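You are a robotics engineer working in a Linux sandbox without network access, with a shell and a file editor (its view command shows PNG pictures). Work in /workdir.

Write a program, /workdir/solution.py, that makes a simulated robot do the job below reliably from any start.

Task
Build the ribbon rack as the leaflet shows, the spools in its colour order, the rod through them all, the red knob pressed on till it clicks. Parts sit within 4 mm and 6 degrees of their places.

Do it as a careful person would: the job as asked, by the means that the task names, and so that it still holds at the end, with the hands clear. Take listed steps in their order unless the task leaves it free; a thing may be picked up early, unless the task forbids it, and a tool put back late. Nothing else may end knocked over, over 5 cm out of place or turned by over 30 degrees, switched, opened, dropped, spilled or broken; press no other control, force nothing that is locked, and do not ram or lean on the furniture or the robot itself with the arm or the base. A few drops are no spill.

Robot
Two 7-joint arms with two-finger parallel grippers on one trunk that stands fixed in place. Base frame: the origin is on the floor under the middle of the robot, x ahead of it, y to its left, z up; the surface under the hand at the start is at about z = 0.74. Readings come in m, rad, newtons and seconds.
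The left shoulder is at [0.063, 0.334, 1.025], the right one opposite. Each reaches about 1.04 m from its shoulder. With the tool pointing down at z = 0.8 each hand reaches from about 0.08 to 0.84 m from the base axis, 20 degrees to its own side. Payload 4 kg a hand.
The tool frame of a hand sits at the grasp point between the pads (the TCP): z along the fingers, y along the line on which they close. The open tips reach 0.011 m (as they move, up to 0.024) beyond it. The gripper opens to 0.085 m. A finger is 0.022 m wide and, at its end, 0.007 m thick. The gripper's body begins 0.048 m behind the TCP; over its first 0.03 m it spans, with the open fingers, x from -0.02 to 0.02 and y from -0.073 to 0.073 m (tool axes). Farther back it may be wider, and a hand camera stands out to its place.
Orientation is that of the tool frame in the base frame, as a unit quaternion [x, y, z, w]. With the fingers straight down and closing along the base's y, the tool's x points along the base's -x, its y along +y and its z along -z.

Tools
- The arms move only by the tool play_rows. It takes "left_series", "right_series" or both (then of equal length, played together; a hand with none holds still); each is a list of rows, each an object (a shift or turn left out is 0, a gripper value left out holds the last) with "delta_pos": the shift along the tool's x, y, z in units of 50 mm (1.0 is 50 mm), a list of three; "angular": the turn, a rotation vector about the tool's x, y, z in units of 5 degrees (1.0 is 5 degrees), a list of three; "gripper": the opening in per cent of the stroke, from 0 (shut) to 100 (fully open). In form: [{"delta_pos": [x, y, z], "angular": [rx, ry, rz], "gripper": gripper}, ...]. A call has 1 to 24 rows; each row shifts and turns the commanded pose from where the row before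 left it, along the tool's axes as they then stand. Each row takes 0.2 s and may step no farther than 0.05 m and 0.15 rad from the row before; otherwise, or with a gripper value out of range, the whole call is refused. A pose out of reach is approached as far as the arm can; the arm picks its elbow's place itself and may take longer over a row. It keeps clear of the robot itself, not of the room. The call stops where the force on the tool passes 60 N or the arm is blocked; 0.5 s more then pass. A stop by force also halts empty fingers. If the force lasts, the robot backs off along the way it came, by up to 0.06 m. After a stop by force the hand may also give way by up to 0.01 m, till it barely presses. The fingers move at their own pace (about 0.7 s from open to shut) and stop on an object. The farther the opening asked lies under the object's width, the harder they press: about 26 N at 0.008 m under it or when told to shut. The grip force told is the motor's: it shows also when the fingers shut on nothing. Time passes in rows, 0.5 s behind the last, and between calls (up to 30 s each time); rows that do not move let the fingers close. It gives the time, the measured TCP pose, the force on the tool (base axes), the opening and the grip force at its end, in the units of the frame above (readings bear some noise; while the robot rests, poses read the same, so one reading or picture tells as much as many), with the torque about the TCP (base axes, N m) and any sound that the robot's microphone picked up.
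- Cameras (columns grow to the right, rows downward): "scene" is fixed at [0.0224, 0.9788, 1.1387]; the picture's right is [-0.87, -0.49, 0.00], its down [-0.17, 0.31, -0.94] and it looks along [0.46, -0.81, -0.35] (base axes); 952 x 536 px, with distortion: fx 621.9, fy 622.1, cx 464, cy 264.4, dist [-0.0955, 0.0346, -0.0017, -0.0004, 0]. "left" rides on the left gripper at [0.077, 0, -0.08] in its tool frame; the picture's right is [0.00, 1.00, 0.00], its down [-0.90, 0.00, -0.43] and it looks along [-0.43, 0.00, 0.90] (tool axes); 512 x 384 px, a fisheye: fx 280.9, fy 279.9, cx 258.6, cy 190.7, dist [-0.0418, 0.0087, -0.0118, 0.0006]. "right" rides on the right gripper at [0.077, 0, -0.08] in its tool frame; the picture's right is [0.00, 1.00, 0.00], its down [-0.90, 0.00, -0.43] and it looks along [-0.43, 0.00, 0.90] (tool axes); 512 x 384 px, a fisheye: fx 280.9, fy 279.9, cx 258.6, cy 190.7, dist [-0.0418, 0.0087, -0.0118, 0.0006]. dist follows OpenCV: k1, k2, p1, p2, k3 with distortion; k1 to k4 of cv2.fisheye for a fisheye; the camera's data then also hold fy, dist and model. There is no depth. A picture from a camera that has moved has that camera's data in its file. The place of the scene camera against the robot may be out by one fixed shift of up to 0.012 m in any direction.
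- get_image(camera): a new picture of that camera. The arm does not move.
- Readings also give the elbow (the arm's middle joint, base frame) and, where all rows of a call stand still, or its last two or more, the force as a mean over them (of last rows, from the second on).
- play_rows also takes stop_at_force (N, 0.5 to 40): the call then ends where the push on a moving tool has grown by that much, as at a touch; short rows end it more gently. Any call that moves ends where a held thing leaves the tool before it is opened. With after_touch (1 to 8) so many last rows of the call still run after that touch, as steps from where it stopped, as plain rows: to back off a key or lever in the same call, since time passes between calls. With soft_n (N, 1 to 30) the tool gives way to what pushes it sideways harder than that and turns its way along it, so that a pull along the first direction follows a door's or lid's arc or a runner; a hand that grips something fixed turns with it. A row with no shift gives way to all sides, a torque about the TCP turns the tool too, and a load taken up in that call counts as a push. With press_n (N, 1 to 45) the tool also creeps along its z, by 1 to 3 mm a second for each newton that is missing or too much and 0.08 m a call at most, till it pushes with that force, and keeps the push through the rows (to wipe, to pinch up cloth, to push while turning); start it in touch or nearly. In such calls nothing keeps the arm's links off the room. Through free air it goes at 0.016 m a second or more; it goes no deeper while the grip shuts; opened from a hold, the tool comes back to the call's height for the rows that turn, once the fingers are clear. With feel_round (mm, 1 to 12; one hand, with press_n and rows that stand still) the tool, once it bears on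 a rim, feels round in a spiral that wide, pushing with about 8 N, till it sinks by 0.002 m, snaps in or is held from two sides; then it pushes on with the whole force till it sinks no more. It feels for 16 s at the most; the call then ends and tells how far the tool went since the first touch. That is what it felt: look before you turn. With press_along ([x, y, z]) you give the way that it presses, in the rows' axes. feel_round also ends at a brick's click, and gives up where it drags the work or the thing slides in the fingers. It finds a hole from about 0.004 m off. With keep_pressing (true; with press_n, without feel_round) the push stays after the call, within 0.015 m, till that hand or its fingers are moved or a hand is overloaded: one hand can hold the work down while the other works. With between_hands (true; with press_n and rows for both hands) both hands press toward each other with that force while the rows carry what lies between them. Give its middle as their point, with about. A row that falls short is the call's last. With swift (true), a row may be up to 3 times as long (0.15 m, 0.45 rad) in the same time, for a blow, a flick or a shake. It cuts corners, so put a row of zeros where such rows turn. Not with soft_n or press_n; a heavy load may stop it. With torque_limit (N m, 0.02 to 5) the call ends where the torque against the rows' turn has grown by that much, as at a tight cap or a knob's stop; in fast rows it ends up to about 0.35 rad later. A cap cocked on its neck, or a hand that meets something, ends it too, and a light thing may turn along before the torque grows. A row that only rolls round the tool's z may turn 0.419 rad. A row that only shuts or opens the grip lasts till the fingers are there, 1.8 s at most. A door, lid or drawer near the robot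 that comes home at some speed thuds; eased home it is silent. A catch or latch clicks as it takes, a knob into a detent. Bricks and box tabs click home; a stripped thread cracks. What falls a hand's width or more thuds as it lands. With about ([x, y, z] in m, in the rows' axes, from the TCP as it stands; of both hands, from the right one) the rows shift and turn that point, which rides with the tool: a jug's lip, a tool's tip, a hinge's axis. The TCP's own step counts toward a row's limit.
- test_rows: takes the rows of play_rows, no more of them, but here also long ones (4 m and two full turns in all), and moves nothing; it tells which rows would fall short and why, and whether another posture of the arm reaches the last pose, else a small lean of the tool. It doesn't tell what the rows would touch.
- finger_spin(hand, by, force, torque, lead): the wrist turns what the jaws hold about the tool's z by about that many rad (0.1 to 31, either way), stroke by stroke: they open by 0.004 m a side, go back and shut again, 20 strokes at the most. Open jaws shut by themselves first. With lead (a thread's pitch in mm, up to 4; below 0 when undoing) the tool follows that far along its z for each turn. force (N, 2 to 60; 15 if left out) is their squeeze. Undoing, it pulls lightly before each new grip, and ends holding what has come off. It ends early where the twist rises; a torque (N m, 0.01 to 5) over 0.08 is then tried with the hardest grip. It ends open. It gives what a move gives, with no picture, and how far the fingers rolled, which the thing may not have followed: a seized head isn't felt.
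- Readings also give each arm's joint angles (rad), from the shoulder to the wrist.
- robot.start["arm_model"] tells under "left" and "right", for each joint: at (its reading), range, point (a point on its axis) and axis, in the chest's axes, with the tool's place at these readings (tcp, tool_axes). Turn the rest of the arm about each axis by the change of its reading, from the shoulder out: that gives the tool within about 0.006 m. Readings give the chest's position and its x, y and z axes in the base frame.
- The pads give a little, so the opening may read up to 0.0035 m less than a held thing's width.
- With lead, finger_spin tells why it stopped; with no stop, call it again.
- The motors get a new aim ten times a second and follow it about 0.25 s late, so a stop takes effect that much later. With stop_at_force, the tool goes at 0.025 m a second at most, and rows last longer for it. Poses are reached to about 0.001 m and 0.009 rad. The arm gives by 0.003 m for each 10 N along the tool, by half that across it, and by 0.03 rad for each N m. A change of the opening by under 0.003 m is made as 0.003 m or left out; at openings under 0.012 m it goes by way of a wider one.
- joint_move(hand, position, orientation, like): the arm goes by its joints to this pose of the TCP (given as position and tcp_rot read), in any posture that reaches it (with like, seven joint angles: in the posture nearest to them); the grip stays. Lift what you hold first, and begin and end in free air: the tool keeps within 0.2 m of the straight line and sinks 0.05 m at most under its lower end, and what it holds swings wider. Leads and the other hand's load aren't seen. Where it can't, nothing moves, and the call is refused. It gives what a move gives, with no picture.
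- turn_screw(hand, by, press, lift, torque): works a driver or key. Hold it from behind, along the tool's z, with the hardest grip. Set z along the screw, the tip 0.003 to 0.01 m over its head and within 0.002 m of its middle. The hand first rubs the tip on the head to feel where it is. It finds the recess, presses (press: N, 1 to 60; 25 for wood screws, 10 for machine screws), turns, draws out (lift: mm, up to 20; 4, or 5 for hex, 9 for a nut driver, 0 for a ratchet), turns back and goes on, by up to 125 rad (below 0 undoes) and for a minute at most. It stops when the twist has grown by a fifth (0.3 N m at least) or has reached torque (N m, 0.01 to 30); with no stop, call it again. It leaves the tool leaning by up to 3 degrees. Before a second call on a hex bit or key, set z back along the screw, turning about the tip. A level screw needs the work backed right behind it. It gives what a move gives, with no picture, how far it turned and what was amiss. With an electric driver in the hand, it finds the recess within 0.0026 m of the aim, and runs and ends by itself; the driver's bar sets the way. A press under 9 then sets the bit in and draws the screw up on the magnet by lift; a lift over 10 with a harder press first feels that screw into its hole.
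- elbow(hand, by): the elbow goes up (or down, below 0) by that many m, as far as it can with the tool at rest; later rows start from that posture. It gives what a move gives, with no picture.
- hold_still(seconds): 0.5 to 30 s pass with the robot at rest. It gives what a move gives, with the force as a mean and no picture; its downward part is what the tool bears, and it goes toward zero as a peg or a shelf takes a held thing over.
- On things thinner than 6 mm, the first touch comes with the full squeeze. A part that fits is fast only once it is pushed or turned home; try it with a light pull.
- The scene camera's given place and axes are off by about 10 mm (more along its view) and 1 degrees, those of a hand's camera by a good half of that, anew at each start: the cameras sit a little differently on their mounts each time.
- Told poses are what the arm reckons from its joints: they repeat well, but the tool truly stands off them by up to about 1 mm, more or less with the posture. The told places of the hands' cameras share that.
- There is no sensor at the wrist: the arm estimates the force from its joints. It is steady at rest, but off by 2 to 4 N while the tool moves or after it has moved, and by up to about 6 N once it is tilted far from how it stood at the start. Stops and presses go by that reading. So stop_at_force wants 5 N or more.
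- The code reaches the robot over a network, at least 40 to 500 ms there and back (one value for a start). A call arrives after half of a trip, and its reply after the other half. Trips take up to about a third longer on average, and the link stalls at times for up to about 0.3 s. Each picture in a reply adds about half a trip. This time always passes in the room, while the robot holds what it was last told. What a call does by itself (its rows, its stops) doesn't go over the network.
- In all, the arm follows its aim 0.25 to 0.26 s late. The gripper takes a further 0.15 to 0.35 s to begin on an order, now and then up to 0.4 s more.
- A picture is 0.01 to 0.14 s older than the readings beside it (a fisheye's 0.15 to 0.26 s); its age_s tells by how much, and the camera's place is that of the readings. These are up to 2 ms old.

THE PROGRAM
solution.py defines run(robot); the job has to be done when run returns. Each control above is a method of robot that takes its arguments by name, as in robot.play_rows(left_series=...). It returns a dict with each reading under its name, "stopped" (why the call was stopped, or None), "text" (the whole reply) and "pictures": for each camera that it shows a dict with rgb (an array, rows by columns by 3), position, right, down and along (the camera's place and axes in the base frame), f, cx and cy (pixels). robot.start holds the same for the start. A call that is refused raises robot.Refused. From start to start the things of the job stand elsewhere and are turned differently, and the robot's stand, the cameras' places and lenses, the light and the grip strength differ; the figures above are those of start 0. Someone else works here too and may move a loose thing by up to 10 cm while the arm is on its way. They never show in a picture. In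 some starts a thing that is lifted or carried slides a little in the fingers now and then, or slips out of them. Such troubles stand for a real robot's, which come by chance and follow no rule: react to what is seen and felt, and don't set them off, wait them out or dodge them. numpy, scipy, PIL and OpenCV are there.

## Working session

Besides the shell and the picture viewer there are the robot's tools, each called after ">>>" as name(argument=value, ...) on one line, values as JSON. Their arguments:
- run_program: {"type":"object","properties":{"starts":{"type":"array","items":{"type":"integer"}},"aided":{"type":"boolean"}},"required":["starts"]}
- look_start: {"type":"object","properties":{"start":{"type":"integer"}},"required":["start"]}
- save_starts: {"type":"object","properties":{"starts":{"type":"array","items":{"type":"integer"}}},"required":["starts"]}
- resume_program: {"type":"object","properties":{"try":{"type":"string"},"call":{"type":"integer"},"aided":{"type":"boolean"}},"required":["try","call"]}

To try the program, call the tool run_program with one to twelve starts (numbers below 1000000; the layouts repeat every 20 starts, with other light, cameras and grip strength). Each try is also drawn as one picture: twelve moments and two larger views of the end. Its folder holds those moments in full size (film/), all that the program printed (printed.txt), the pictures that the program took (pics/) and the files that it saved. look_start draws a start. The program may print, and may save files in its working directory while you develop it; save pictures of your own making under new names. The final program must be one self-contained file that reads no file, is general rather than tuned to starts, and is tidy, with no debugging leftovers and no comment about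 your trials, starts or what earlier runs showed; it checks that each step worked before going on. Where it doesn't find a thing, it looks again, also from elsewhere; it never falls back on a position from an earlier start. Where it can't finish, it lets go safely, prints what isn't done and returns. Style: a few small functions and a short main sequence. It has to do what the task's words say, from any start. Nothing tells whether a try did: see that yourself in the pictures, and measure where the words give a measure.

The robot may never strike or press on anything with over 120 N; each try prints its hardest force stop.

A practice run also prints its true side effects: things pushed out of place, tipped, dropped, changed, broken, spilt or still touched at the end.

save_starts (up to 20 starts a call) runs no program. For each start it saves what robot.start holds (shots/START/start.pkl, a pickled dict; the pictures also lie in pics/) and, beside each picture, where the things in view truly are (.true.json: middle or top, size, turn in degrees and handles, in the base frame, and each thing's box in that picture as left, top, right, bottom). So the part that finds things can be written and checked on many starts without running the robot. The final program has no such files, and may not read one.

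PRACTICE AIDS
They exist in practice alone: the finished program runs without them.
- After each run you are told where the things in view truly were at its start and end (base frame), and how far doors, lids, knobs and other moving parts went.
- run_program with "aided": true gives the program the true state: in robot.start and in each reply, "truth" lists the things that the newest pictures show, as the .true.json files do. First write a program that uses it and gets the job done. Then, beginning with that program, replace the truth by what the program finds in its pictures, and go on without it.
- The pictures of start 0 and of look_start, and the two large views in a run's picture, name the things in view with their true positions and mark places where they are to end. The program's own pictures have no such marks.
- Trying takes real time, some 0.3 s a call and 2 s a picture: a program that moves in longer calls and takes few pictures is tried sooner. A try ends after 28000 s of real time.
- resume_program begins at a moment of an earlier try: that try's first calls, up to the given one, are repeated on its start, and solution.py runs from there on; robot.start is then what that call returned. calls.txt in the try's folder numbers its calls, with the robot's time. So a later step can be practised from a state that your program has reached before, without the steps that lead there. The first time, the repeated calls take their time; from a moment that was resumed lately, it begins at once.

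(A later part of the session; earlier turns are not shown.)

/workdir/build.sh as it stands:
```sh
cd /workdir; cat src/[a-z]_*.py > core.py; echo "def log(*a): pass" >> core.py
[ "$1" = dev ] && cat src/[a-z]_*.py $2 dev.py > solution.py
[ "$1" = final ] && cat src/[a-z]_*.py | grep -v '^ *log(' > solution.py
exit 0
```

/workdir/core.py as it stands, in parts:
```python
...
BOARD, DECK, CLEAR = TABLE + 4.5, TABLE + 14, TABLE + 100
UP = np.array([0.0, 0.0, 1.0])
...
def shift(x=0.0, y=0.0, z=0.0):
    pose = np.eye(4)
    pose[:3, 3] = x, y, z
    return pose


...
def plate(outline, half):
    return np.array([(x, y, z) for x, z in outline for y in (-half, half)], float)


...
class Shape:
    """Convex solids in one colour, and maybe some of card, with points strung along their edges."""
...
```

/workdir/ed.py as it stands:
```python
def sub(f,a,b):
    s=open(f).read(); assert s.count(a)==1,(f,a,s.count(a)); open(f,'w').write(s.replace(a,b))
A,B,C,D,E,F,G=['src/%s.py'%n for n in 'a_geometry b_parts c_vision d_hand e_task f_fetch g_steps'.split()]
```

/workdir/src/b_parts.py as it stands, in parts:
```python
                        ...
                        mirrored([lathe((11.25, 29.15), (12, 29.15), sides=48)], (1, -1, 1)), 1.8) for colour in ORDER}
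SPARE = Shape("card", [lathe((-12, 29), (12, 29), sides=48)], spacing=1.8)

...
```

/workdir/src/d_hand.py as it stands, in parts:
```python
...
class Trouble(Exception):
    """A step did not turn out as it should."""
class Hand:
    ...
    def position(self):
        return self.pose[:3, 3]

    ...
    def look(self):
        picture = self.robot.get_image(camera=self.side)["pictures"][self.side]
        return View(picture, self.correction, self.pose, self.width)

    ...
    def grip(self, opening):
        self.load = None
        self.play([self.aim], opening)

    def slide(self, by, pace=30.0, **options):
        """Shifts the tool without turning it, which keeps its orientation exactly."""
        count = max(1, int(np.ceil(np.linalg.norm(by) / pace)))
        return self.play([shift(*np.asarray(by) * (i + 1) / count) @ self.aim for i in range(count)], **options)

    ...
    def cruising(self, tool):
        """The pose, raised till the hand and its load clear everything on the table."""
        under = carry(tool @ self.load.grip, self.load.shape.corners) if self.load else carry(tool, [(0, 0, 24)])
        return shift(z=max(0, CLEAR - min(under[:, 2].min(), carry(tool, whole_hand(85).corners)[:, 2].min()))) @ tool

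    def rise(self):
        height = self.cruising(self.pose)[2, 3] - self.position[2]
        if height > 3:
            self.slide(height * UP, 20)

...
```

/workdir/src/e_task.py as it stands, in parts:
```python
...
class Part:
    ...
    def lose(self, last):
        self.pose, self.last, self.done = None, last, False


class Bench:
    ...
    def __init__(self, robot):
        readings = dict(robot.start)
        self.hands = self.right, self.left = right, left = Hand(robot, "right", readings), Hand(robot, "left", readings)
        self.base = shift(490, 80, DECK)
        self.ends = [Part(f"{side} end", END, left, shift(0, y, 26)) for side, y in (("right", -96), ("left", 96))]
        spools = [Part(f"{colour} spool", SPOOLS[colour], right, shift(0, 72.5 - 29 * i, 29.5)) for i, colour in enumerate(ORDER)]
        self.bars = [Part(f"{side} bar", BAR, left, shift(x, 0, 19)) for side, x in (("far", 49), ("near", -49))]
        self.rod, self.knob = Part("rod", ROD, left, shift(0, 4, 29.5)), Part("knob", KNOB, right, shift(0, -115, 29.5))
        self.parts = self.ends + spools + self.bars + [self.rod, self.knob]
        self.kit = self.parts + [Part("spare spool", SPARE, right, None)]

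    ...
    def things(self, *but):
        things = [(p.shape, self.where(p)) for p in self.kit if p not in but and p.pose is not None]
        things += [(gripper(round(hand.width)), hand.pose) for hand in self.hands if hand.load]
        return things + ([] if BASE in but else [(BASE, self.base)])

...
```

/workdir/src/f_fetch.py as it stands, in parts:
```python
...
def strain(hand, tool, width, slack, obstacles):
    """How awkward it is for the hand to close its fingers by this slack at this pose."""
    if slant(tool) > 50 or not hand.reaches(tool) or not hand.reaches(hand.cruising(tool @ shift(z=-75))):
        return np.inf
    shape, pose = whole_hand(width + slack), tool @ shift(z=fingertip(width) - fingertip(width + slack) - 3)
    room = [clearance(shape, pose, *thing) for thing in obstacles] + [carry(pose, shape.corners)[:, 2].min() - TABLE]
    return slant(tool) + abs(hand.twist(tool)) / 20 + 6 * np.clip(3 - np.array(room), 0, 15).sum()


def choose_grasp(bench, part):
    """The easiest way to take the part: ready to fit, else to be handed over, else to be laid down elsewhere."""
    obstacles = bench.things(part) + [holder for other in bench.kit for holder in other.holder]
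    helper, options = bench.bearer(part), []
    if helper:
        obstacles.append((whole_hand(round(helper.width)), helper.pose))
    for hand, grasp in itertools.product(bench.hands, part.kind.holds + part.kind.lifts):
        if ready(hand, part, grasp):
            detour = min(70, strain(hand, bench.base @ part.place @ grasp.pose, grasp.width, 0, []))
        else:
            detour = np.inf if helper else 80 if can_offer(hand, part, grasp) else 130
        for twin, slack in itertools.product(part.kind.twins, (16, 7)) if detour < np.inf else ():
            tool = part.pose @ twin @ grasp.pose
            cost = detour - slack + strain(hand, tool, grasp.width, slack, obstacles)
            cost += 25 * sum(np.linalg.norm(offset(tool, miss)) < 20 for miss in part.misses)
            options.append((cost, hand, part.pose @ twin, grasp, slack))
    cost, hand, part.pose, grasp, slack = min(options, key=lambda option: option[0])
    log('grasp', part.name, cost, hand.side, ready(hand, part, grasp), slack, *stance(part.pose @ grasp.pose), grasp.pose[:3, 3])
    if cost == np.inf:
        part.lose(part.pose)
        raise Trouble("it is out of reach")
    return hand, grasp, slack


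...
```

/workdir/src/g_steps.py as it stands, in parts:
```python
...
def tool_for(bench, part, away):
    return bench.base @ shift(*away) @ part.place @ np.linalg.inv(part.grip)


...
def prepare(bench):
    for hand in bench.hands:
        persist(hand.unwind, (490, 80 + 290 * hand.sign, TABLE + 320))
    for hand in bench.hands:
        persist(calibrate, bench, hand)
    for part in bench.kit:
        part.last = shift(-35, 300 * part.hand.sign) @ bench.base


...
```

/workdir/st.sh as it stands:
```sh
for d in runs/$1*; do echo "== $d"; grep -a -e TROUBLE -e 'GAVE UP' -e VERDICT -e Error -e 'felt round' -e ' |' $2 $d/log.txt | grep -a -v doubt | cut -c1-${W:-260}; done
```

```bash
cd /workdir && python - <<'EOF'
from ed import *
sub(B,'''SPARE = Shape(''','''LEAFLET = Shape("card", [plate([(175, -14), (280, 250), (380, -14)], 220)], spacing=20)
SPARE = Shape(''')
sub(E,"        self.base = shift(490, 80, DECK)\n","        self.base = self.first_base = shift(490, 80, DECK)\n")
sub(G,'''    for part in bench.kit:
        part.last =''','''    bench.first_base = shift(*bench.base[:3, 3])
    for part in bench.kit:
        part.last =''')
sub(F,"    obstacles = bench.things(part) + [holder","    obstacles = bench.things(part) + [(LEAFLET, bench.first_base)] + [holder")
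sub(F,"np.array(room), 0, 15)","np.array(room), 0, 25)")
EOF
cat > drops.py <<'EOF'


_convey, _D = convey, {}
def convey(bench, part, away):
    hand = part.hand
    if not _D:
        rng = np.random.default_rng(int(np.asarray(hand.robot.start['pictures']['left']['rgb'], np.int64).sum()))
        P = {'end': .4, 'spool': .15, 'bar': .5, 'rod': .6, 'knob': .7}
        _D.update({p.name: rng.uniform(-0.15, 1) if rng.random() < P[p.name.split()[-1]] else None for p in bench.parts})
    u, _D[part.name] = _D[part.name], None
    if u is not None:
        if u < 0:
            hand.slide((hand.cruising(hand.pose)[2, 3] - hand.position[2]) * (1 + u / 0.2) * UP)
        else:
            hand.rise()
            way = hand.cruising(tool_for(bench, part, away))[:3, 3] - hand.position
            n = max(2, int(np.linalg.norm(way) / 25) + 1); k = int(u * n)
            rows = [{'delta_pos': (way / n @ hand.aim[:3, :3] / 50).tolist()} for _ in range(min(n, k + 3))]
            rows[k]['gripper'] = (part.grasp.width + 8) / 0.85
            hand.readings.update(hand.robot.play_rows(**{hand.side + '_series': rows}))
            hand.aim = hand.pose
        part.lose(hand.pose @ part.grip)
        hand.grip(part.grasp.width + 8)
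        hand.look()
        raise Trouble('FORCED DROP %.2f' % u)
    _convey(bench, part, away)
EOF
sh build.sh dev drops.py; python -c "import solution"
```

```text
(no output)
```

>>> run_program(starts=[39,40,41,42,43,44,45,46], aided=true)

```text
start 39: the program ran to its end; ended at 1404 s after 846 calls; force stops 0; side effects: none; picture: runs/020_start39/film.png
truly, at the start (base frame, m): ribbon rack base middle [0.532, 0.071, 0.754], turned -99.0 degrees; rack end middle [0.583, 0.404, 0.784], turned -98.0 degrees; guide bar middle [0.485, 0.368, 0.757], turned -98.0 degrees; rack end middle [0.569, 0.305, 0.784], turned -98.0 degrees; guide bar middle [0.441, 0.374, 0.757], turned -98.0 degrees; pink ribbon spool middle [0.463, -0.199, 0.775], turned 174.0 degrees; orange ribbon spool middle [0.568, -0.15, 0.775], turned 174.0 degrees; yellow ribbon spool middle [0.556, -0.269, 0.775], turned 174.0 degrees; green ribbon spool middle [0.469, -0.14, 0.775], turned 174.0 degrees; blue ribbon spool middle [0.451, -0.319, 0.775], turned 174.0 degrees; purple ribbon spool middle [0.562, -0.209, 0.775], turned 174.0 degrees; spool rod middle [0.394, 0.38, 0.764], turned -112.0 degrees; red end knob middle [0.4, -0.163, 0.765], turned 85.0 degrees; white ribbon spool middle [0.457, -0.259, 0.775], turned 174.0 degrees; ribbon spool board middle [0.489, -0.232, 0.75], turned -96.0 degrees; rack parts board middle [0.505, 0.365, 0.75], turned -98.0 degrees
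truly, at the end (base frame, m): ribbon rack base middle [0.532, 0.07, 0.754], turned -99.0 degrees; rack end middle [0.517, -0.025, 0.78], turned -99.0 degrees; guide bar middle [0.484, 0.077, 0.773], turned -99.0 degrees; rack end middle [0.548, 0.164, 0.78], turned -99.0 degrees; guide bar middle [0.581, 0.061, 0.773], turned -99.0 degrees; pink ribbon spool middle [0.545, 0.141, 0.783], turned 171.0 degrees; orange ribbon spool middle [0.539, 0.114, 0.782], turned -9.0 degrees; yellow ribbon spool middle [0.534, 0.084, 0.782], turned -9.0 degrees; green ribbon spool middle [0.53, 0.055, 0.783], turned 171.0 degrees; blue ribbon spool middle [0.525, 0.026, 0.783], turned 171.0 degrees; purple ribbon spool middle [0.52, -0.002, 0.783], turned 170.0 degrees; spool rod middle [0.533, 0.074, 0.783], turned 171.0 degrees; red end knob middle [0.513, -0.043, 0.783], turned 171.0 degrees; white ribbon spool middle [0.458, -0.258, 0.775], turned 174.0 degrees; ribbon spool board middle [0.49, -0.232, 0.75], turned -96.0 degrees; rack parts board middle [0.505, 0.365, 0.75], turned -98.0 degrees

start 40: the program ran to its end; ended at 723 s after 410 calls; force stops 0; side effects: none; picture: runs/020_start40/film.png
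truly, at the start (base frame, m): ribbon rack base middle [0.428, 0.185, 0.754], turned -97.0 degrees; rack end middle [0.475, 0.55, 0.784], turned -86.0 degrees; guide bar middle [0.386, 0.494, 0.757], turned -86.0 degrees; rack end middle [0.482, 0.45, 0.784], turned -86.0 degrees; guide bar middle [0.343, 0.491, 0.757], turned -86.0 degrees; pink ribbon spool middle [0.362, -0.092, 0.775], turned 176.0 degrees; orange ribbon spool middle [0.466, -0.039, 0.775], turned 176.0 degrees; yellow ribbon spool middle [0.458, -0.158, 0.775], turned 176.0 degrees; green ribbon spool middle [0.366, -0.032, 0.775], turned 176.0 degrees; blue ribbon spool middle [0.354, -0.211, 0.775], turned 176.0 degrees; purple ribbon spool middle [0.462, -0.098, 0.775], turned 176.0 degrees; spool rod middle [0.295, 0.487, 0.764], turned -100.0 degrees; red end knob middle [0.299, -0.057, 0.765], turned 86.0 degrees; white ribbon spool middle [0.358, -0.151, 0.775], turned 176.0 degrees; ribbon spool board middle [0.389, -0.123, 0.75], turned -94.0 degrees; ribbon rack leaflet middle [0.726, 0.182, 0.873], turned -98.0 degrees
truly, at the end (base frame, m): ribbon rack base middle [0.429, 0.185, 0.754], turned -97.0 degrees; rack end middle [0.418, 0.09, 0.78], turned -97.0 degrees; guide bar middle [0.415, 0.466, 0.748], turned -83.0 degrees; rack end middle [0.44, 0.28, 0.78], turned -97.0 degrees; guide bar middle [0.342, 0.487, 0.757], turned -87.0 degrees; pink ribbon spool middle [0.437, 0.258, 0.783], turned 174.0 degrees; orange ribbon spool middle [0.434, 0.228, 0.783], turned 173.0 degrees; yellow ribbon spool middle [0.431, 0.2, 0.782], turned 174.0 degrees; green ribbon spool middle [0.427, 0.171, 0.783], turned 173.0 degrees; blue ribbon spool middle [0.425, 0.143, 0.783],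 turned 173.0 degrees; purple ribbon spool middle [0.421, 0.114, 0.783], turned 174.0 degrees; spool rod middle [0.293, 0.484, 0.764], turned -177.0 degrees; red end knob middle [0.299, -0.057, 0.765], turned 86.0 degrees; white ribbon spool middle [0.358, -0.151, 0.775], turned 176.0 degrees; rack parts board middle [0.405, 0.49, 0.75], turned -87.0 degrees; ribbon spool board middle [0.389, -0.123, 0.75], turned -94.0 degrees
Stopped: the fingers did not close on it
Not fitted: far bar, near bar, rod, knob

start 41: the program ran to its end; ended at 983 s after 724 calls; force stops 0; side effects: rack purple on the floor; picture: runs/020_start41/film.png
truly, at the start (base frame, m): ribbon rack base middle [0.545, 0.071, 0.754], turned -91.0 degrees; rack end middle [0.579, 0.409, 0.784], turned -96.0 degrees; guide bar middle [0.482, 0.368, 0.757], turned -96.0 degrees; rack end middle [0.569, 0.309, 0.784], turned -96.0 degrees; guide bar middle [0.438, 0.372, 0.757], turned -96.0 degrees; pink ribbon spool middle [0.446, -0.23, 0.775], turned -167.0 degrees; orange ribbon spool middle [0.53, -0.149, 0.775], turned -167.0 degrees; yellow ribbon spool middle [0.556, -0.266, 0.775], turned -167.0 degrees; green ribbon spool middle [0.432, -0.171, 0.775], turned -167.0 degrees; blue ribbon spool middle [0.472, -0.347, 0.775], turned -167.0 degrees; purple ribbon spool middle [0.543, -0.208, 0.775], turned -167.0 degrees; spool rod middle [0.391, 0.377, 0.764], turned -110.0 degrees; red end knob middle [0.375, -0.215, 0.765], turned 103.0 degrees; white ribbon spool middle [0.459, -0.288, 0.775], turned -167.0 degrees; ribbon spool board middle [0.481, -0.252, 0.75], turned -77.0 degrees; rack parts board middle [0.502, 0.366, 0.75], turned -96.0 degrees
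truly, at the end (base frame, m): ribbon rack base middle [0.545, 0.07, 0.754], turned -91.0 degrees; rack end middle [0.547, 0.165, 0.78], turned -91.0 degrees; guide bar middle [0.482, 0.368, 0.757], turned -96.0 degrees; rack end middle [0.543, -0.026, 0.78], turned -91.0 degrees; guide bar middle [0.438, 0.372, 0.757], turned -96.0 degrees; pink ribbon spool middle [0.546, 0.143, 0.783], turned -1.0 degrees; orange ribbon spool middle [0.547, 0.113, 0.783], turned 179.0 degrees; yellow ribbon spool middle [0.544, 0.084, 0.783], turned -1.0 degrees; green ribbon spool middle [0.545, 0.055, 0.783], turned 179.0 degrees; blue ribbon spool middle [0.543, 0.026, 0.783], turned -2.0 degrees; spool rod middle [0.39, 0.377, 0.764], turned -177.0 degrees; red end knob middle [0.375, -0.215, 0.765], turned 97.0 degrees; white ribbon spool middle [0.459, -0.288, 0.775], turned -167.0 degrees; rack parts board middle [0.502, 0.366, 0.75], turned -96.0 degrees; ribbon spool board middle [0.481, -0.252, 0.75], turned -77.0 degrees
Stopped: it is nowhere to be seen
Not fitted: purple spool, far bar, near bar, rod, knob

start 42: the program ran to its end; ended at 794 s after 494 calls; force stops 0; side effects: none; picture: runs/020_start42/film.png
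truly, at the start (base frame, m): ribbon rack base middle [0.425, 0.02, 0.754], turned -87.0 degrees; rack end middle [0.487, 0.352, 0.784], turned -98.0 degrees; guide bar middle [0.389, 0.315, 0.757], turned -98.0 degrees; rack end middle [0.473, 0.253, 0.784], turned -98.0 degrees; guide bar middle [0.345, 0.321, 0.757], turned -98.0 degrees; pink ribbon spool middle [0.352, -0.237, 0.775], turned 169.0 degrees; orange ribbon spool middle [0.462, -0.197, 0.775], turned 169.0 degrees; yellow ribbon spool middle [0.439, -0.315, 0.775], turned 169.0 degrees; green ribbon spool middle [0.364, -0.178, 0.775], turned 169.0 degrees; blue ribbon spool middle [0.33, -0.355, 0.775], turned 169.0 degrees; purple ribbon spool middle [0.451, -0.256, 0.775], turned 169.0 degrees; spool rod middle [0.298, 0.328, 0.764], turned -112.0 degrees; red end knob middle [0.294, -0.195, 0.765], turned 80.0 degrees; ribbon rack leaflet middle [0.7, 0.016, 0.873], turned -85.0 degrees; white ribbon spool middle [0.341, -0.296, 0.775], turned 169.0 degrees; rack parts board middle [0.409, 0.312, 0.75], turned -98.0 degrees
truly, at the end (base frame, m): ribbon rack base middle [0.431, 0.028, 0.754], turned -86.0 degrees; rack end middle [0.437, -0.068, 0.78], turned -86.0 degrees; guide bar middle [0.479, 0.03, 0.773], turned -86.0 degrees; rack end middle [0.424, 0.124, 0.78], turned -86.0 degrees; guide bar middle [0.382, 0.024, 0.773], turned -86.0 degrees; pink ribbon spool middle [0.426, 0.101, 0.783], turned -176.0 degrees; orange ribbon spool middle [0.427, 0.072, 0.783], turned 4.0 degrees; yellow ribbon spool middle [0.43, 0.043, 0.783], turned -176.0 degrees; green ribbon spool middle [0.432, 0.013, 0.782], turned -176.0 degrees; blue ribbon spool middle [0.433, -0.015, 0.783],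 turned 4.0 degrees; purple ribbon spool middle [0.435, -0.044, 0.783], turned 4.0 degrees; spool rod middle [0.429, 0.032, 0.783], turned 4.0 degrees; red end knob middle [0.438, -0.086, 0.783], turned 4.0 degrees; rack parts board middle [0.409, 0.312, 0.75], turned -98.0 degrees; white ribbon spool middle [0.342, -0.296, 0.775], turned 169.0 degrees; ribbon spool board middle [0.376, -0.272, 0.75], turned -101.0 degrees

start 43: the program ran to its end; ended at 906 s after 603 calls; force stops 0; side effects: none; picture: runs/020_start43/film.png
truly, at the start (base frame, m): ribbon rack base middle [0.538, 0.176, 0.754], turned -89.0 degrees; rack end middle [0.572, 0.504, 0.784], turned -90.0 degrees; guide bar middle [0.48, 0.454, 0.757], turned -90.0 degrees; rack end middle [0.572, 0.404, 0.784], turned -90.0 degrees; guide bar middle [0.436, 0.454, 0.757], turned -90.0 degrees; pink ribbon spool middle [0.452, -0.13, 0.775], turned -165.0 degrees; orange ribbon spool middle [0.533, -0.046, 0.775], turned -165.0 degrees; yellow ribbon spool middle [0.564, -0.162, 0.775], turned -165.0 degrees; green ribbon spool middle [0.436, -0.072, 0.775], turned -165.0 degrees; blue ribbon spool middle [0.483, -0.246, 0.775], turned -165.0 degrees; purple ribbon spool middle [0.549, -0.104, 0.775], turned -165.0 degrees; spool rod middle [0.388, 0.454, 0.764], turned -104.0 degrees; red end knob middle [0.381, -0.118, 0.765], turned 106.0 degrees; white ribbon spool middle [0.468, -0.188, 0.775], turned -165.0 degrees; ribbon spool board middle [0.488, -0.152, 0.75], turned -75.0 degrees; rack parts board middle [0.5, 0.454, 0.75], turned -90.0 degrees
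truly, at the end (base frame, m): ribbon rack base middle [0.539, 0.174, 0.754], turned -89.0 degrees; rack end middle [0.54, 0.078, 0.78], turned -89.0 degrees; guide bar middle [0.587, 0.174, 0.773], turned -89.0 degrees; rack end middle [0.537, 0.27, 0.78], turned -89.0 degrees; guide bar middle [0.49, 0.172, 0.773], turned 91.0 degrees; pink ribbon spool middle [0.538, 0.248, 0.783], turned -179.0 degrees; orange ribbon spool middle [0.539, 0.218, 0.783], turned -179.0 degrees; yellow ribbon spool middle [0.538, 0.189, 0.783], turned 1.0 degrees; green ribbon spool middle [0.54, 0.16, 0.783], turned -179.0 degrees; blue ribbon spool middle [0.539, 0.132, 0.783], turned 1.0 degrees; purple ribbon spool middle [0.539, 0.102, 0.783], turned 1.0 degrees; spool rod middle [0.538, 0.178, 0.783], turned 1.0 degrees; red end knob middle [0.541, 0.059, 0.783], turned -179.0 degrees; white ribbon spool middle [0.47, -0.188, 0.775], turned -165.0 degrees; rack parts board middle [0.5, 0.454, 0.75], turned -90.0 degrees; ribbon spool board middle [0.491, -0.151, 0.75], turned -75.0 degrees

start 44: the program ran to its end; ended at 814 s after 455 calls; force stops 0; side effects: none; picture: runs/020_start44/film.png
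truly, at the start (base frame, m): ribbon rack base middle [0.477, 0.062, 0.754], turned -87.0 degrees; rack end middle [0.504, 0.431, 0.784], turned -79.0 degrees; guide bar middle [0.423, 0.364, 0.757], turned -79.0 degrees; rack end middle [0.523, 0.333, 0.784], turned -79.0 degrees; guide bar middle [0.38, 0.355, 0.757], turned -79.0 degrees; pink ribbon spool middle [0.404, -0.203, 0.775], turned -174.0 degrees; orange ribbon spool middle [0.497, -0.132, 0.775], turned -174.0 degrees; yellow ribbon spool middle [0.511, -0.251, 0.775], turned -174.0 degrees; green ribbon spool middle [0.398, -0.143, 0.775], turned -174.0 degrees; blue ribbon spool middle [0.418, -0.322, 0.775], turned -174.0 degrees; purple ribbon spool middle [0.504, -0.192, 0.775], turned -174.0 degrees; spool rod middle [0.333, 0.346, 0.764], turned -93.0 degrees; red end knob middle [0.336, -0.181, 0.765], turned 97.0 degrees; rack parts board middle [0.443, 0.368, 0.75], turned -79.0 degrees; white ribbon spool middle [0.411, -0.263, 0.775], turned -174.0 degrees; ribbon rack leaflet middle [0.744, 0.069, 0.873], turned -93.0 degrees
truly, at the end (base frame, m): ribbon rack base middle [0.481, 0.065, 0.754], turned -89.0 degrees; rack end middle [0.478, 0.161, 0.78], turned -89.0 degrees; guide bar middle [0.53, 0.066, 0.773], turned 92.0 degrees; rack end middle [0.484, -0.031, 0.78], turned -88.0 degrees; guide bar middle [0.34, 0.064, 0.751], turned 90.0 degrees; pink ribbon spool middle [0.48, 0.138, 0.783], turned -179.0 degrees; orange ribbon spool middle [0.481, 0.108, 0.783], turned -179.0 degrees; yellow ribbon spool middle [0.482, 0.08, 0.782], turned -179.0 degrees; green ribbon spool middle [0.481, 0.05, 0.783], turned -178.0 degrees; blue ribbon spool middle [0.481, 0.022, 0.783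], turned 1.0 degrees; purple ribbon spool middle [0.484, -0.007, 0.782], turned -178.0 degrees; spool rod middle [0.332, 0.346, 0.764], turned 11.0 degrees; red end knob middle [0.336, -0.181, 0.765], turned 97.0 degrees; white ribbon spool middle [0.411, -0.263, 0.775], turned -174.0 degrees; rack parts board middle [0.442, 0.368, 0.75], turned -79.0 degrees; ribbon spool board middle [0.437, -0.23, 0.75], turned -84.0 degrees
Stopped: the left hand did not get where it should
Not fitted: near bar, rod, knob

start 45: the program ran to its end; ended at 833 s after 534 calls; force stops 0; side effects: none; picture: runs/020_start45/film.png
truly, at the start (base frame, m): ribbon rack base middle [0.496, 0.069, 0.754], turned -94.0 degrees; rack end middle [0.526, 0.428, 0.784], turned -90.0 degrees; guide bar middle [0.434, 0.377, 0.757], turned -90.0 degrees; rack end middle [0.527, 0.328, 0.784], turned -90.0 degrees; guide bar middle [0.39, 0.377, 0.757], turned -90.0 degrees; pink ribbon spool middle [0.414, -0.208, 0.775], turned -163.0 degrees; orange ribbon spool middle [0.492, -0.121, 0.775], turned -163.0 degrees; yellow ribbon spool middle [0.527, -0.236, 0.775], turned -163.0 degrees; green ribbon spool middle [0.396, -0.151, 0.775], turned -163.0 degrees; blue ribbon spool middle [0.45, -0.323, 0.775], turned -163.0 degrees; purple ribbon spool middle [0.51, -0.178, 0.775], turned -163.0 degrees; spool rod middle [0.342, 0.377, 0.764], turned -104.0 degrees; red end knob middle [0.342, -0.199, 0.765], turned 108.0 degrees; white ribbon spool middle [0.432, -0.265, 0.775], turned -163.0 degrees; rack parts board middle [0.454, 0.377, 0.75], turned -90.0 degrees; ribbon spool board middle [0.451, -0.228, 0.75], turned -73.0 degrees
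truly, at the end (base frame, m): ribbon rack base middle [0.495, 0.068, 0.754], turned -93.0 degrees; rack end middle [0.5, 0.164, 0.78], turned -93.0 degrees; guide bar middle [0.543, 0.065, 0.773], turned 87.0 degrees; rack end middle [0.489, -0.028, 0.78], turned -93.0 degrees; guide bar middle [0.445, 0.07, 0.773], turned -93.0 degrees; pink ribbon spool middle [0.5, 0.142, 0.783], turned 177.0 degrees; orange ribbon spool middle [0.498, 0.113, 0.783], turned 177.0 degrees; yellow ribbon spool middle [0.495, 0.084, 0.783], turned -3.0 degrees; green ribbon spool middle [0.495, 0.054, 0.783], turned 177.0 degrees; blue ribbon spool middle [0.492, 0.026, 0.783], turned -4.0 degrees; purple ribbon spool middle [0.492, -0.003, 0.783], turned 177.0 degrees; spool rod middle [0.495, 0.073, 0.783], turned -3.0 degrees; red end knob middle [0.488, -0.046, 0.783], turned 177.0 degrees; white ribbon spool middle [0.431, -0.266, 0.775], turned 17.0 degrees; rack parts board middle [0.457, 0.377, 0.75], turned -90.0 degrees; ribbon spool board middle [0.451, -0.228, 0.75], turned -73.0 degrees

start 46: the program ran to its end; ended at 805 s after 579 calls; force stops 0; side effects: none; picture: runs/020_start46/film.png
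truly, at the start (base frame, m): ribbon rack base middle [0.546, 0.075, 0.754], turned -99.0 degrees; rack end middle [0.567, 0.421, 0.784], turned -88.0 degrees; guide bar middle [0.477, 0.368, 0.757], turned -88.0 degrees; rack end middle [0.571, 0.321, 0.784], turned -88.0 degrees; guide bar middle [0.433, 0.367, 0.757], turned -88.0 degrees; pink ribbon spool middle [0.461, -0.19, 0.775], turned 166.0 degrees; orange ribbon spool middle [0.572, -0.156, 0.775], turned 166.0 degrees; yellow ribbon spool middle [0.543, -0.272, 0.775], turned 166.0 degrees; green ribbon spool middle [0.475, -0.132, 0.775], turned 166.0 degrees; blue ribbon spool middle [0.432, -0.306, 0.775], turned 166.0 degrees; purple ribbon spool middle [0.558, -0.214, 0.775], turned 166.0 degrees; spool rod middle [0.385, 0.365, 0.764], turned -102.0 degrees; red end knob middle [0.404, -0.145, 0.765], turned 77.0 degrees; white ribbon spool middle [0.446, -0.248, 0.775], turned 166.0 degrees; ribbon spool board middle [0.482, -0.226, 0.75], turned -104.0 degrees; rack parts board middle [0.497, 0.369, 0.75], turned -88.0 degrees
truly, at the end (base frame, m): ribbon rack base middle [0.552, 0.057, 0.754], turned -101.0 degrees; rack end middle [0.534, -0.038, 0.78], turned -101.0 degrees; guide bar middle [0.6, 0.046, 0.773], turned -101.0 degrees; rack end middle [0.57, 0.15, 0.78], turned -101.0 degrees; guide bar middle [0.504, 0.065, 0.773], turned -101.0 degrees; pink ribbon spool middle [0.565, 0.128, 0.783], turned -9.0 degrees; orange ribbon spool middle [0.56, 0.098, 0.783], turned 169.0 degrees; yellow ribbon spool middle [0.555, 0.07, 0.782], turned 169.0 degrees; green ribbon spool middle [0.55, 0.041, 0.782], turned 169.0 degrees; blue ribbon spool middle [0.544, 0.013, 0.782],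 turned 169.0 degrees; purple ribbon spool middle [0.539, -0.016, 0.782], turned 169.0 degrees; spool rod middle [0.552, 0.061, 0.783], turned 169.0 degrees; red end knob middle [0.53, -0.056, 0.783], turned 169.0 degrees; white ribbon spool middle [0.448, -0.249, 0.775], turned 166.0 degrees; rack parts board middle [0.495, 0.369, 0.75], turned -88.0 degrees; ribbon spool board middle [0.484, -0.227, 0.75], turned -104.0 degrees
```

```bash
cd /workdir && ls && ls runs | tail -30 && W=190 sh st.sh 020
```

```text
build.sh
cal0.py
col.py
collect.py
core.py
dbg.py
dev.py
drops.py
ed.py
fing.pkl
geo.py
ik.py
lay.py
lib0.py
m003.npy
meas.py
mont.py
pics
pv.py
res.py
runs
shots
solution.py
src
src_v1
st.sh
start0
stats.py
t1.py
t10.py
t11.py
t12.py
t13.py
t2.py
t20.py
t21.py
t3.py
t4.py
t5.py
t6.py
t7.py
t8.py
t9.pkl
t9.py
v
015_start4
015_start9
016_start12
017_start3
018_start20
018_start21
018_start22
018_start24
018_start25
018_start26
018_start27
018_start28
018_start29
018_start30
019_start31
019_start32
019_start33
019_start34
019_start35
019_start36
019_start37
019_start38
020_start39
020_start40
020_start41
020_start42
020_start43
020_start44
020_start45
020_start46
== runs/020_start39
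#46 p18 TROUBLE fit_part right end FORCED DROP -0.11 |
#55 p22 TROUBLE? moved far bar |
#171 p47 TROUBLE fit_part orange spool FORCED DROP 0.53 |orange spoo [674, 15, 769] y-7.0 t90
#186 p53 TROUBLE fit_part orange spool it is not where it was |orange spoo [674, 15, 769] y-7.0 t90
#238 p65 TROUBLE fit_part yellow spool FORCED DROP 0.00 |yellow spoo [541, -280, 764] y115.0 t168
#327 p85 TROUBLE fit_part green spool FORCED DROP 0.10 |green spool [475, -112, 775] y-179.0 t90
#435 p109 TROUBLE fit_part far bar FORCED DROP -0.09 |
#462 p117 TROUBLE fit_part far bar it is not where it was |guide bar [472, 60, 903] y-162.0 t29
#531 p132 TROUBLE fit_part near bar FORCED DROP 0.23 |guide bar [550, 290, 759] y-93.0 t91
#559 p140 TROUBLE fit_part near bar it is not where it was |guide bar [477, 48, 910] y-179.0 t29; rack leafle [808, 82, 873] y-96.0 t0
#661 p169 TROUBLE fit_part rod it does not go through |spool rod [535, 91, 784] y176.0 t89; rack leafle [808, 82, 873] y-96.0 t0
#727 p189 TROUBLE fit_part knob the fingers did not close on it |
#753 p197 TROUBLE fit_part knob FORCED DROP 0.65 |red end kno [462, -64, 752] y-105.0 t0
#846 p210 VERDICT   1403.30 ['thud325', 'thud751', 'snap821'] rac:0.2 gui:0.8 rac:1.3 gui:1.5 pin:1.8 ora:1.8 yel:1.6 gre:0.9 blu:1.2 pur:0.9 spo:0.7 red:1.2 |
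== runs/020_start40
#180 p46 TROUBLE fit_part yellow spool FORCED DROP 0.98 |
#300 p75 TROUBLE fit_part far bar FORCED DROP 0.05 |guide bar [411, 468, 748] y-85.0 t90
#321 p82 TROUBLE fit_part far bar the fingers did not close on it |guide bar [411, 461, 748] y-85.0 t90; guide bar [341, 484, 757] y-87.0 t0; spool rod [293, 481, 764] y-177.0 t90; rack part
#332 p87 TROUBLE? moved near bar |guide bar [411, 461, 748] y-85.0 t90; guide bar [341, 484, 757] y-87.0 t0; spool rod [293, 481, 764] y-177.0 t90; rack parts  [405, 487, 750] y-87.0 t0
#342 p89 TROUBLE fit_part far bar the fingers did not close on it |guide bar [411, 461, 748] y-85.0 t90; guide bar [341, 484, 757] y-87.0 t0; spool rod [293, 481, 764] y-177.0 t90; rack part
#363 p96 TROUBLE fit_part far bar the fingers did not close on it |guide bar [411, 461, 748] y-85.0 t90; guide bar [341, 484, 757] y-87.0 t0; spool rod [293, 481, 764] y-177.0 t90; rack part
#383 p103 TROUBLE fit_part far bar stopped in row 2 (right hand): the held thing left the tool; the commanded pose is now the measured one |guide bar [416, 466, 748] y-83.0 t90
#407 p109 TROUBLE fit_part far bar the fingers did not close on it |guide bar [415, 466, 748] y-83.0 t90
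#410 p111 VERDICT   722.10 ['thud298'] rac:0.8 gui:278.3 rac:0.8 gui:298.9 pin:1.4 ora:0.6 yel:1.6 gre:0.7 blu:1.8 pur:1.4 spo:325.2 red:174.0 |guide bar [415, 466, 748] y-83.0 t90
== runs/020_start41
#47 p18 TROUBLE fit_part right end FORCED DROP 0.68 |rack end [556, 236, 784] y-95.0 t0
#104 p32 TROUBLE fit_part left end FORCED DROP 0.09 |rack end [574, 371, 784] y-96.0 t0
#143 p41 felt round left end [1.59 -1.47 1.3 0.55 0.02 -0.18]
#226 p59 TROUBLE fit_part yellow spool FORCED DROP 0.58 |yellow spoo [550, -89, 756] y95.0 t172
#342 p83 TROUBLE fit_part purple spool FORCED DROP 0.81 |purple spoo [200, 24, 504] y-177.0 t87
#402 p111 TROUBLE? moved knob |purple spoo [1065, 742, 29] y109.0 t90
#415 p117 TROUBLE fit_part purple spool it is nowhere to be seen |purple spoo [1065, 742, 29] y109.0 t90
#490 p151 TROUBLE fit_part purple spool it is nowhere to be seen |purple spoo [1065, 742, 29] y109.0 t90
#564 p185 TROUBLE fit_part purple spool it is nowhere to be seen |purple spoo [1065, 742, 29] y109.0 t90
#608 p205 TROUBLE? moved near bar |purple spoo [1065, 742, 29] y109.0 t90
#641 p220 TROUBLE fit_part purple spool it is nowhere to be seen |purple spoo [1065, 742, 29] y109.0 t90
#721 p255 TROUBLE fit_part purple spool it is nowhere to be seen |purple spoo [1065, 742, 29] y109.0 t90
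#724 p257 VERDICT   982.40 ['thud45', 'thud102', 'thud, thud343'] rac:1.0 gui:297.9 rac:0.3 gui:307.1 pin:0.8 ora:1.4 yel:1.4 gre:0.8 blu:1.4 spo:340.5 red:240.1 |purple spoo [1065, 742, 29]
== runs/020_start42
#83 p25 TROUBLE fit_part left end FORCED DROP 0.77 |rack end [414, 163, 778] y-98.0 t0
#268 p65 felt round blue spool [3.08 3.52 0.12 0.69 -0.51 0.31]
#361 p87 felt round near bar [4.74 -1.36 3.26 -0.06 -0.07 -0.23]
#494 p115 VERDICT   792.80 ['thud81', 'snap468'] rac:0.7 gui:1.7 rac:0.4 gui:0.6 pin:0.8 ora:1.2 yel:0.7 gre:1.6 blu:1.2 pur:1.2 spo:1.8 red:1.1 |rack base [431, 28, 754] y-86.0 t0
== runs/020_start43
#184 p45 TROUBLE fit_part yellow spool FORCED DROP 0.28 |yellow spoo [533, -48, 775] y15.0 t90
#320 p76 TROUBLE fit_part far bar FORCED DROP 0.90 |guide bar [582, 189, 791] y-90.0 t3
#380 p91 TROUBLE fit_part near bar FORCED DROP 0.41 |guide bar [464, 315, 757] y-91.0 t0
#421 p103 TROUBLE? unseated orange spool |
#450 p113 TROUBLE fit_part rod FORCED DROP 0.03 |spool rod [406, 457, 756] y2.0 t92
#527 p139 TROUBLE fit_part knob FORCED DROP -0.02 |
#603 p150 VERDICT   905.20 ['thud182', 'thud448', 'snap574'] rac:0.7 gui:1.3 rac:0.3 gui:1.1 pin:1.6 ora:1.0 yel:1.0 gre:1.0 blu:1.7 pur:1.4 spo:1.2 red:0.7 |
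== runs/020_start44
#288 p68 TROUBLE fit_part far bar FORCED DROP 0.40 |guide bar [493, 221, 777] y-69.0 t136
#353 p84 felt round far bar [0.56 3.23 3.03 -0.38 -0.04 -1.08]
#377 p91 TROUBLE fit_part near bar FORCED DROP 0.98 |guide bar [422, 91, 765] y-79.0 t0
#408 p100 felt round near bar [4.64 0.62 3.71 -0.14 -0.35 0.37]
#408 p100 TROUBLE fit_part near bar it did not go in |
#417 p102 TROUBLE fit_part near bar the left hand did not get where it should |guide bar [446, 145, 885] y-109.0 t6
#426 p104 TROUBLE fit_part near bar the left hand did not get where it should |guide bar [446, 148, 885] y-110.0 t6
#435 p106 TROUBLE fit_part near bar the left hand did not get where it should |guide bar [445, 145, 882] y-109.0 t4
#444 p108 TROUBLE fit_part near bar the left hand did not get where it should |guide bar [446, 146, 882] y-109.0 t4
#455 p110 VERDICT   813.30 ['thud375'] rac:1.3 gui:0.1 rac:1.3 gui:94.6 pin:0.8 ora:1.0 yel:2.0 gre:0.8 blu:1.0 pur:2.3 spo:314.7 red:198.1 |guide bar [340, 64, 751] y90.0 t0
== runs/020_start45
#279 p66 TROUBLE fit_part far bar FORCED DROP 0.48 |guide bar [421, 223, 748] y-86.0 t90
#374 p88 TROUBLE fit_part rod FORCED DROP -0.11 |spool rod [339, 382, 760] y-5.0 t94
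#450 p113 TROUBLE fit_part knob FORCED DROP -0.05 |red end kno [347, -156, 759] y43.0 t90
#534 p125 VERDICT   831.80 ['snap507'] rac:0.1 gui:1.0 rac:1.0 gui:1.2 pin:2.1 ora:1.8 yel:1.8 gre:1.0 blu:1.7 pur:1.7 spo:0.7 red:1.2 |
== runs/020_start46
#28 p11 TROUBLE calibrate  the pictures of the base do not agree |
#323 p81 TROUBLE fit_part near bar it is not where it was |
#351 p92 TROUBLE fit_part near bar FORCED DROP -0.07 |
#404 p108 TROUBLE fit_part rod FORCED DROP 0.61 |spool rod [552, 343, 763] y-177.0 t90
#458 p127 TROUBLE? base again 0.73 79 <545.4 46.8 754.0 h-10.10>{ribbon ra [548, 64, 754] y-100.0 t0}
#458 p127 TROUBLE fit_part rod it does not go through |rack base [548, 64, 754] y-100.0 t0; spool rod [553, 89, 785] y172.0 t90
#464 p128 TROUBLE? base again 0.98 106 <549.2 62.6 754.0 h-10.68>{ribbon ra [549, 64, 754] y-100.0 t0}
#499 p142 TROUBLE? base again 0.68 88 <550.6 54.0 754.0 h-11.46>{ribbon ra [552, 62, 754] y-101.0 t0}
#579 p152 VERDICT   804.30 ['thud402', 'snap551'] rac:0.8 gui:1.7 rac:1.3 gui:1.4 pin:1.0 ora:1.8 yel:2.0 gre:2.4 blu:2.0 pur:2.5 spo:1.1 red:0.8 |rack base [552, 57, 754] y-101.0 t0
```

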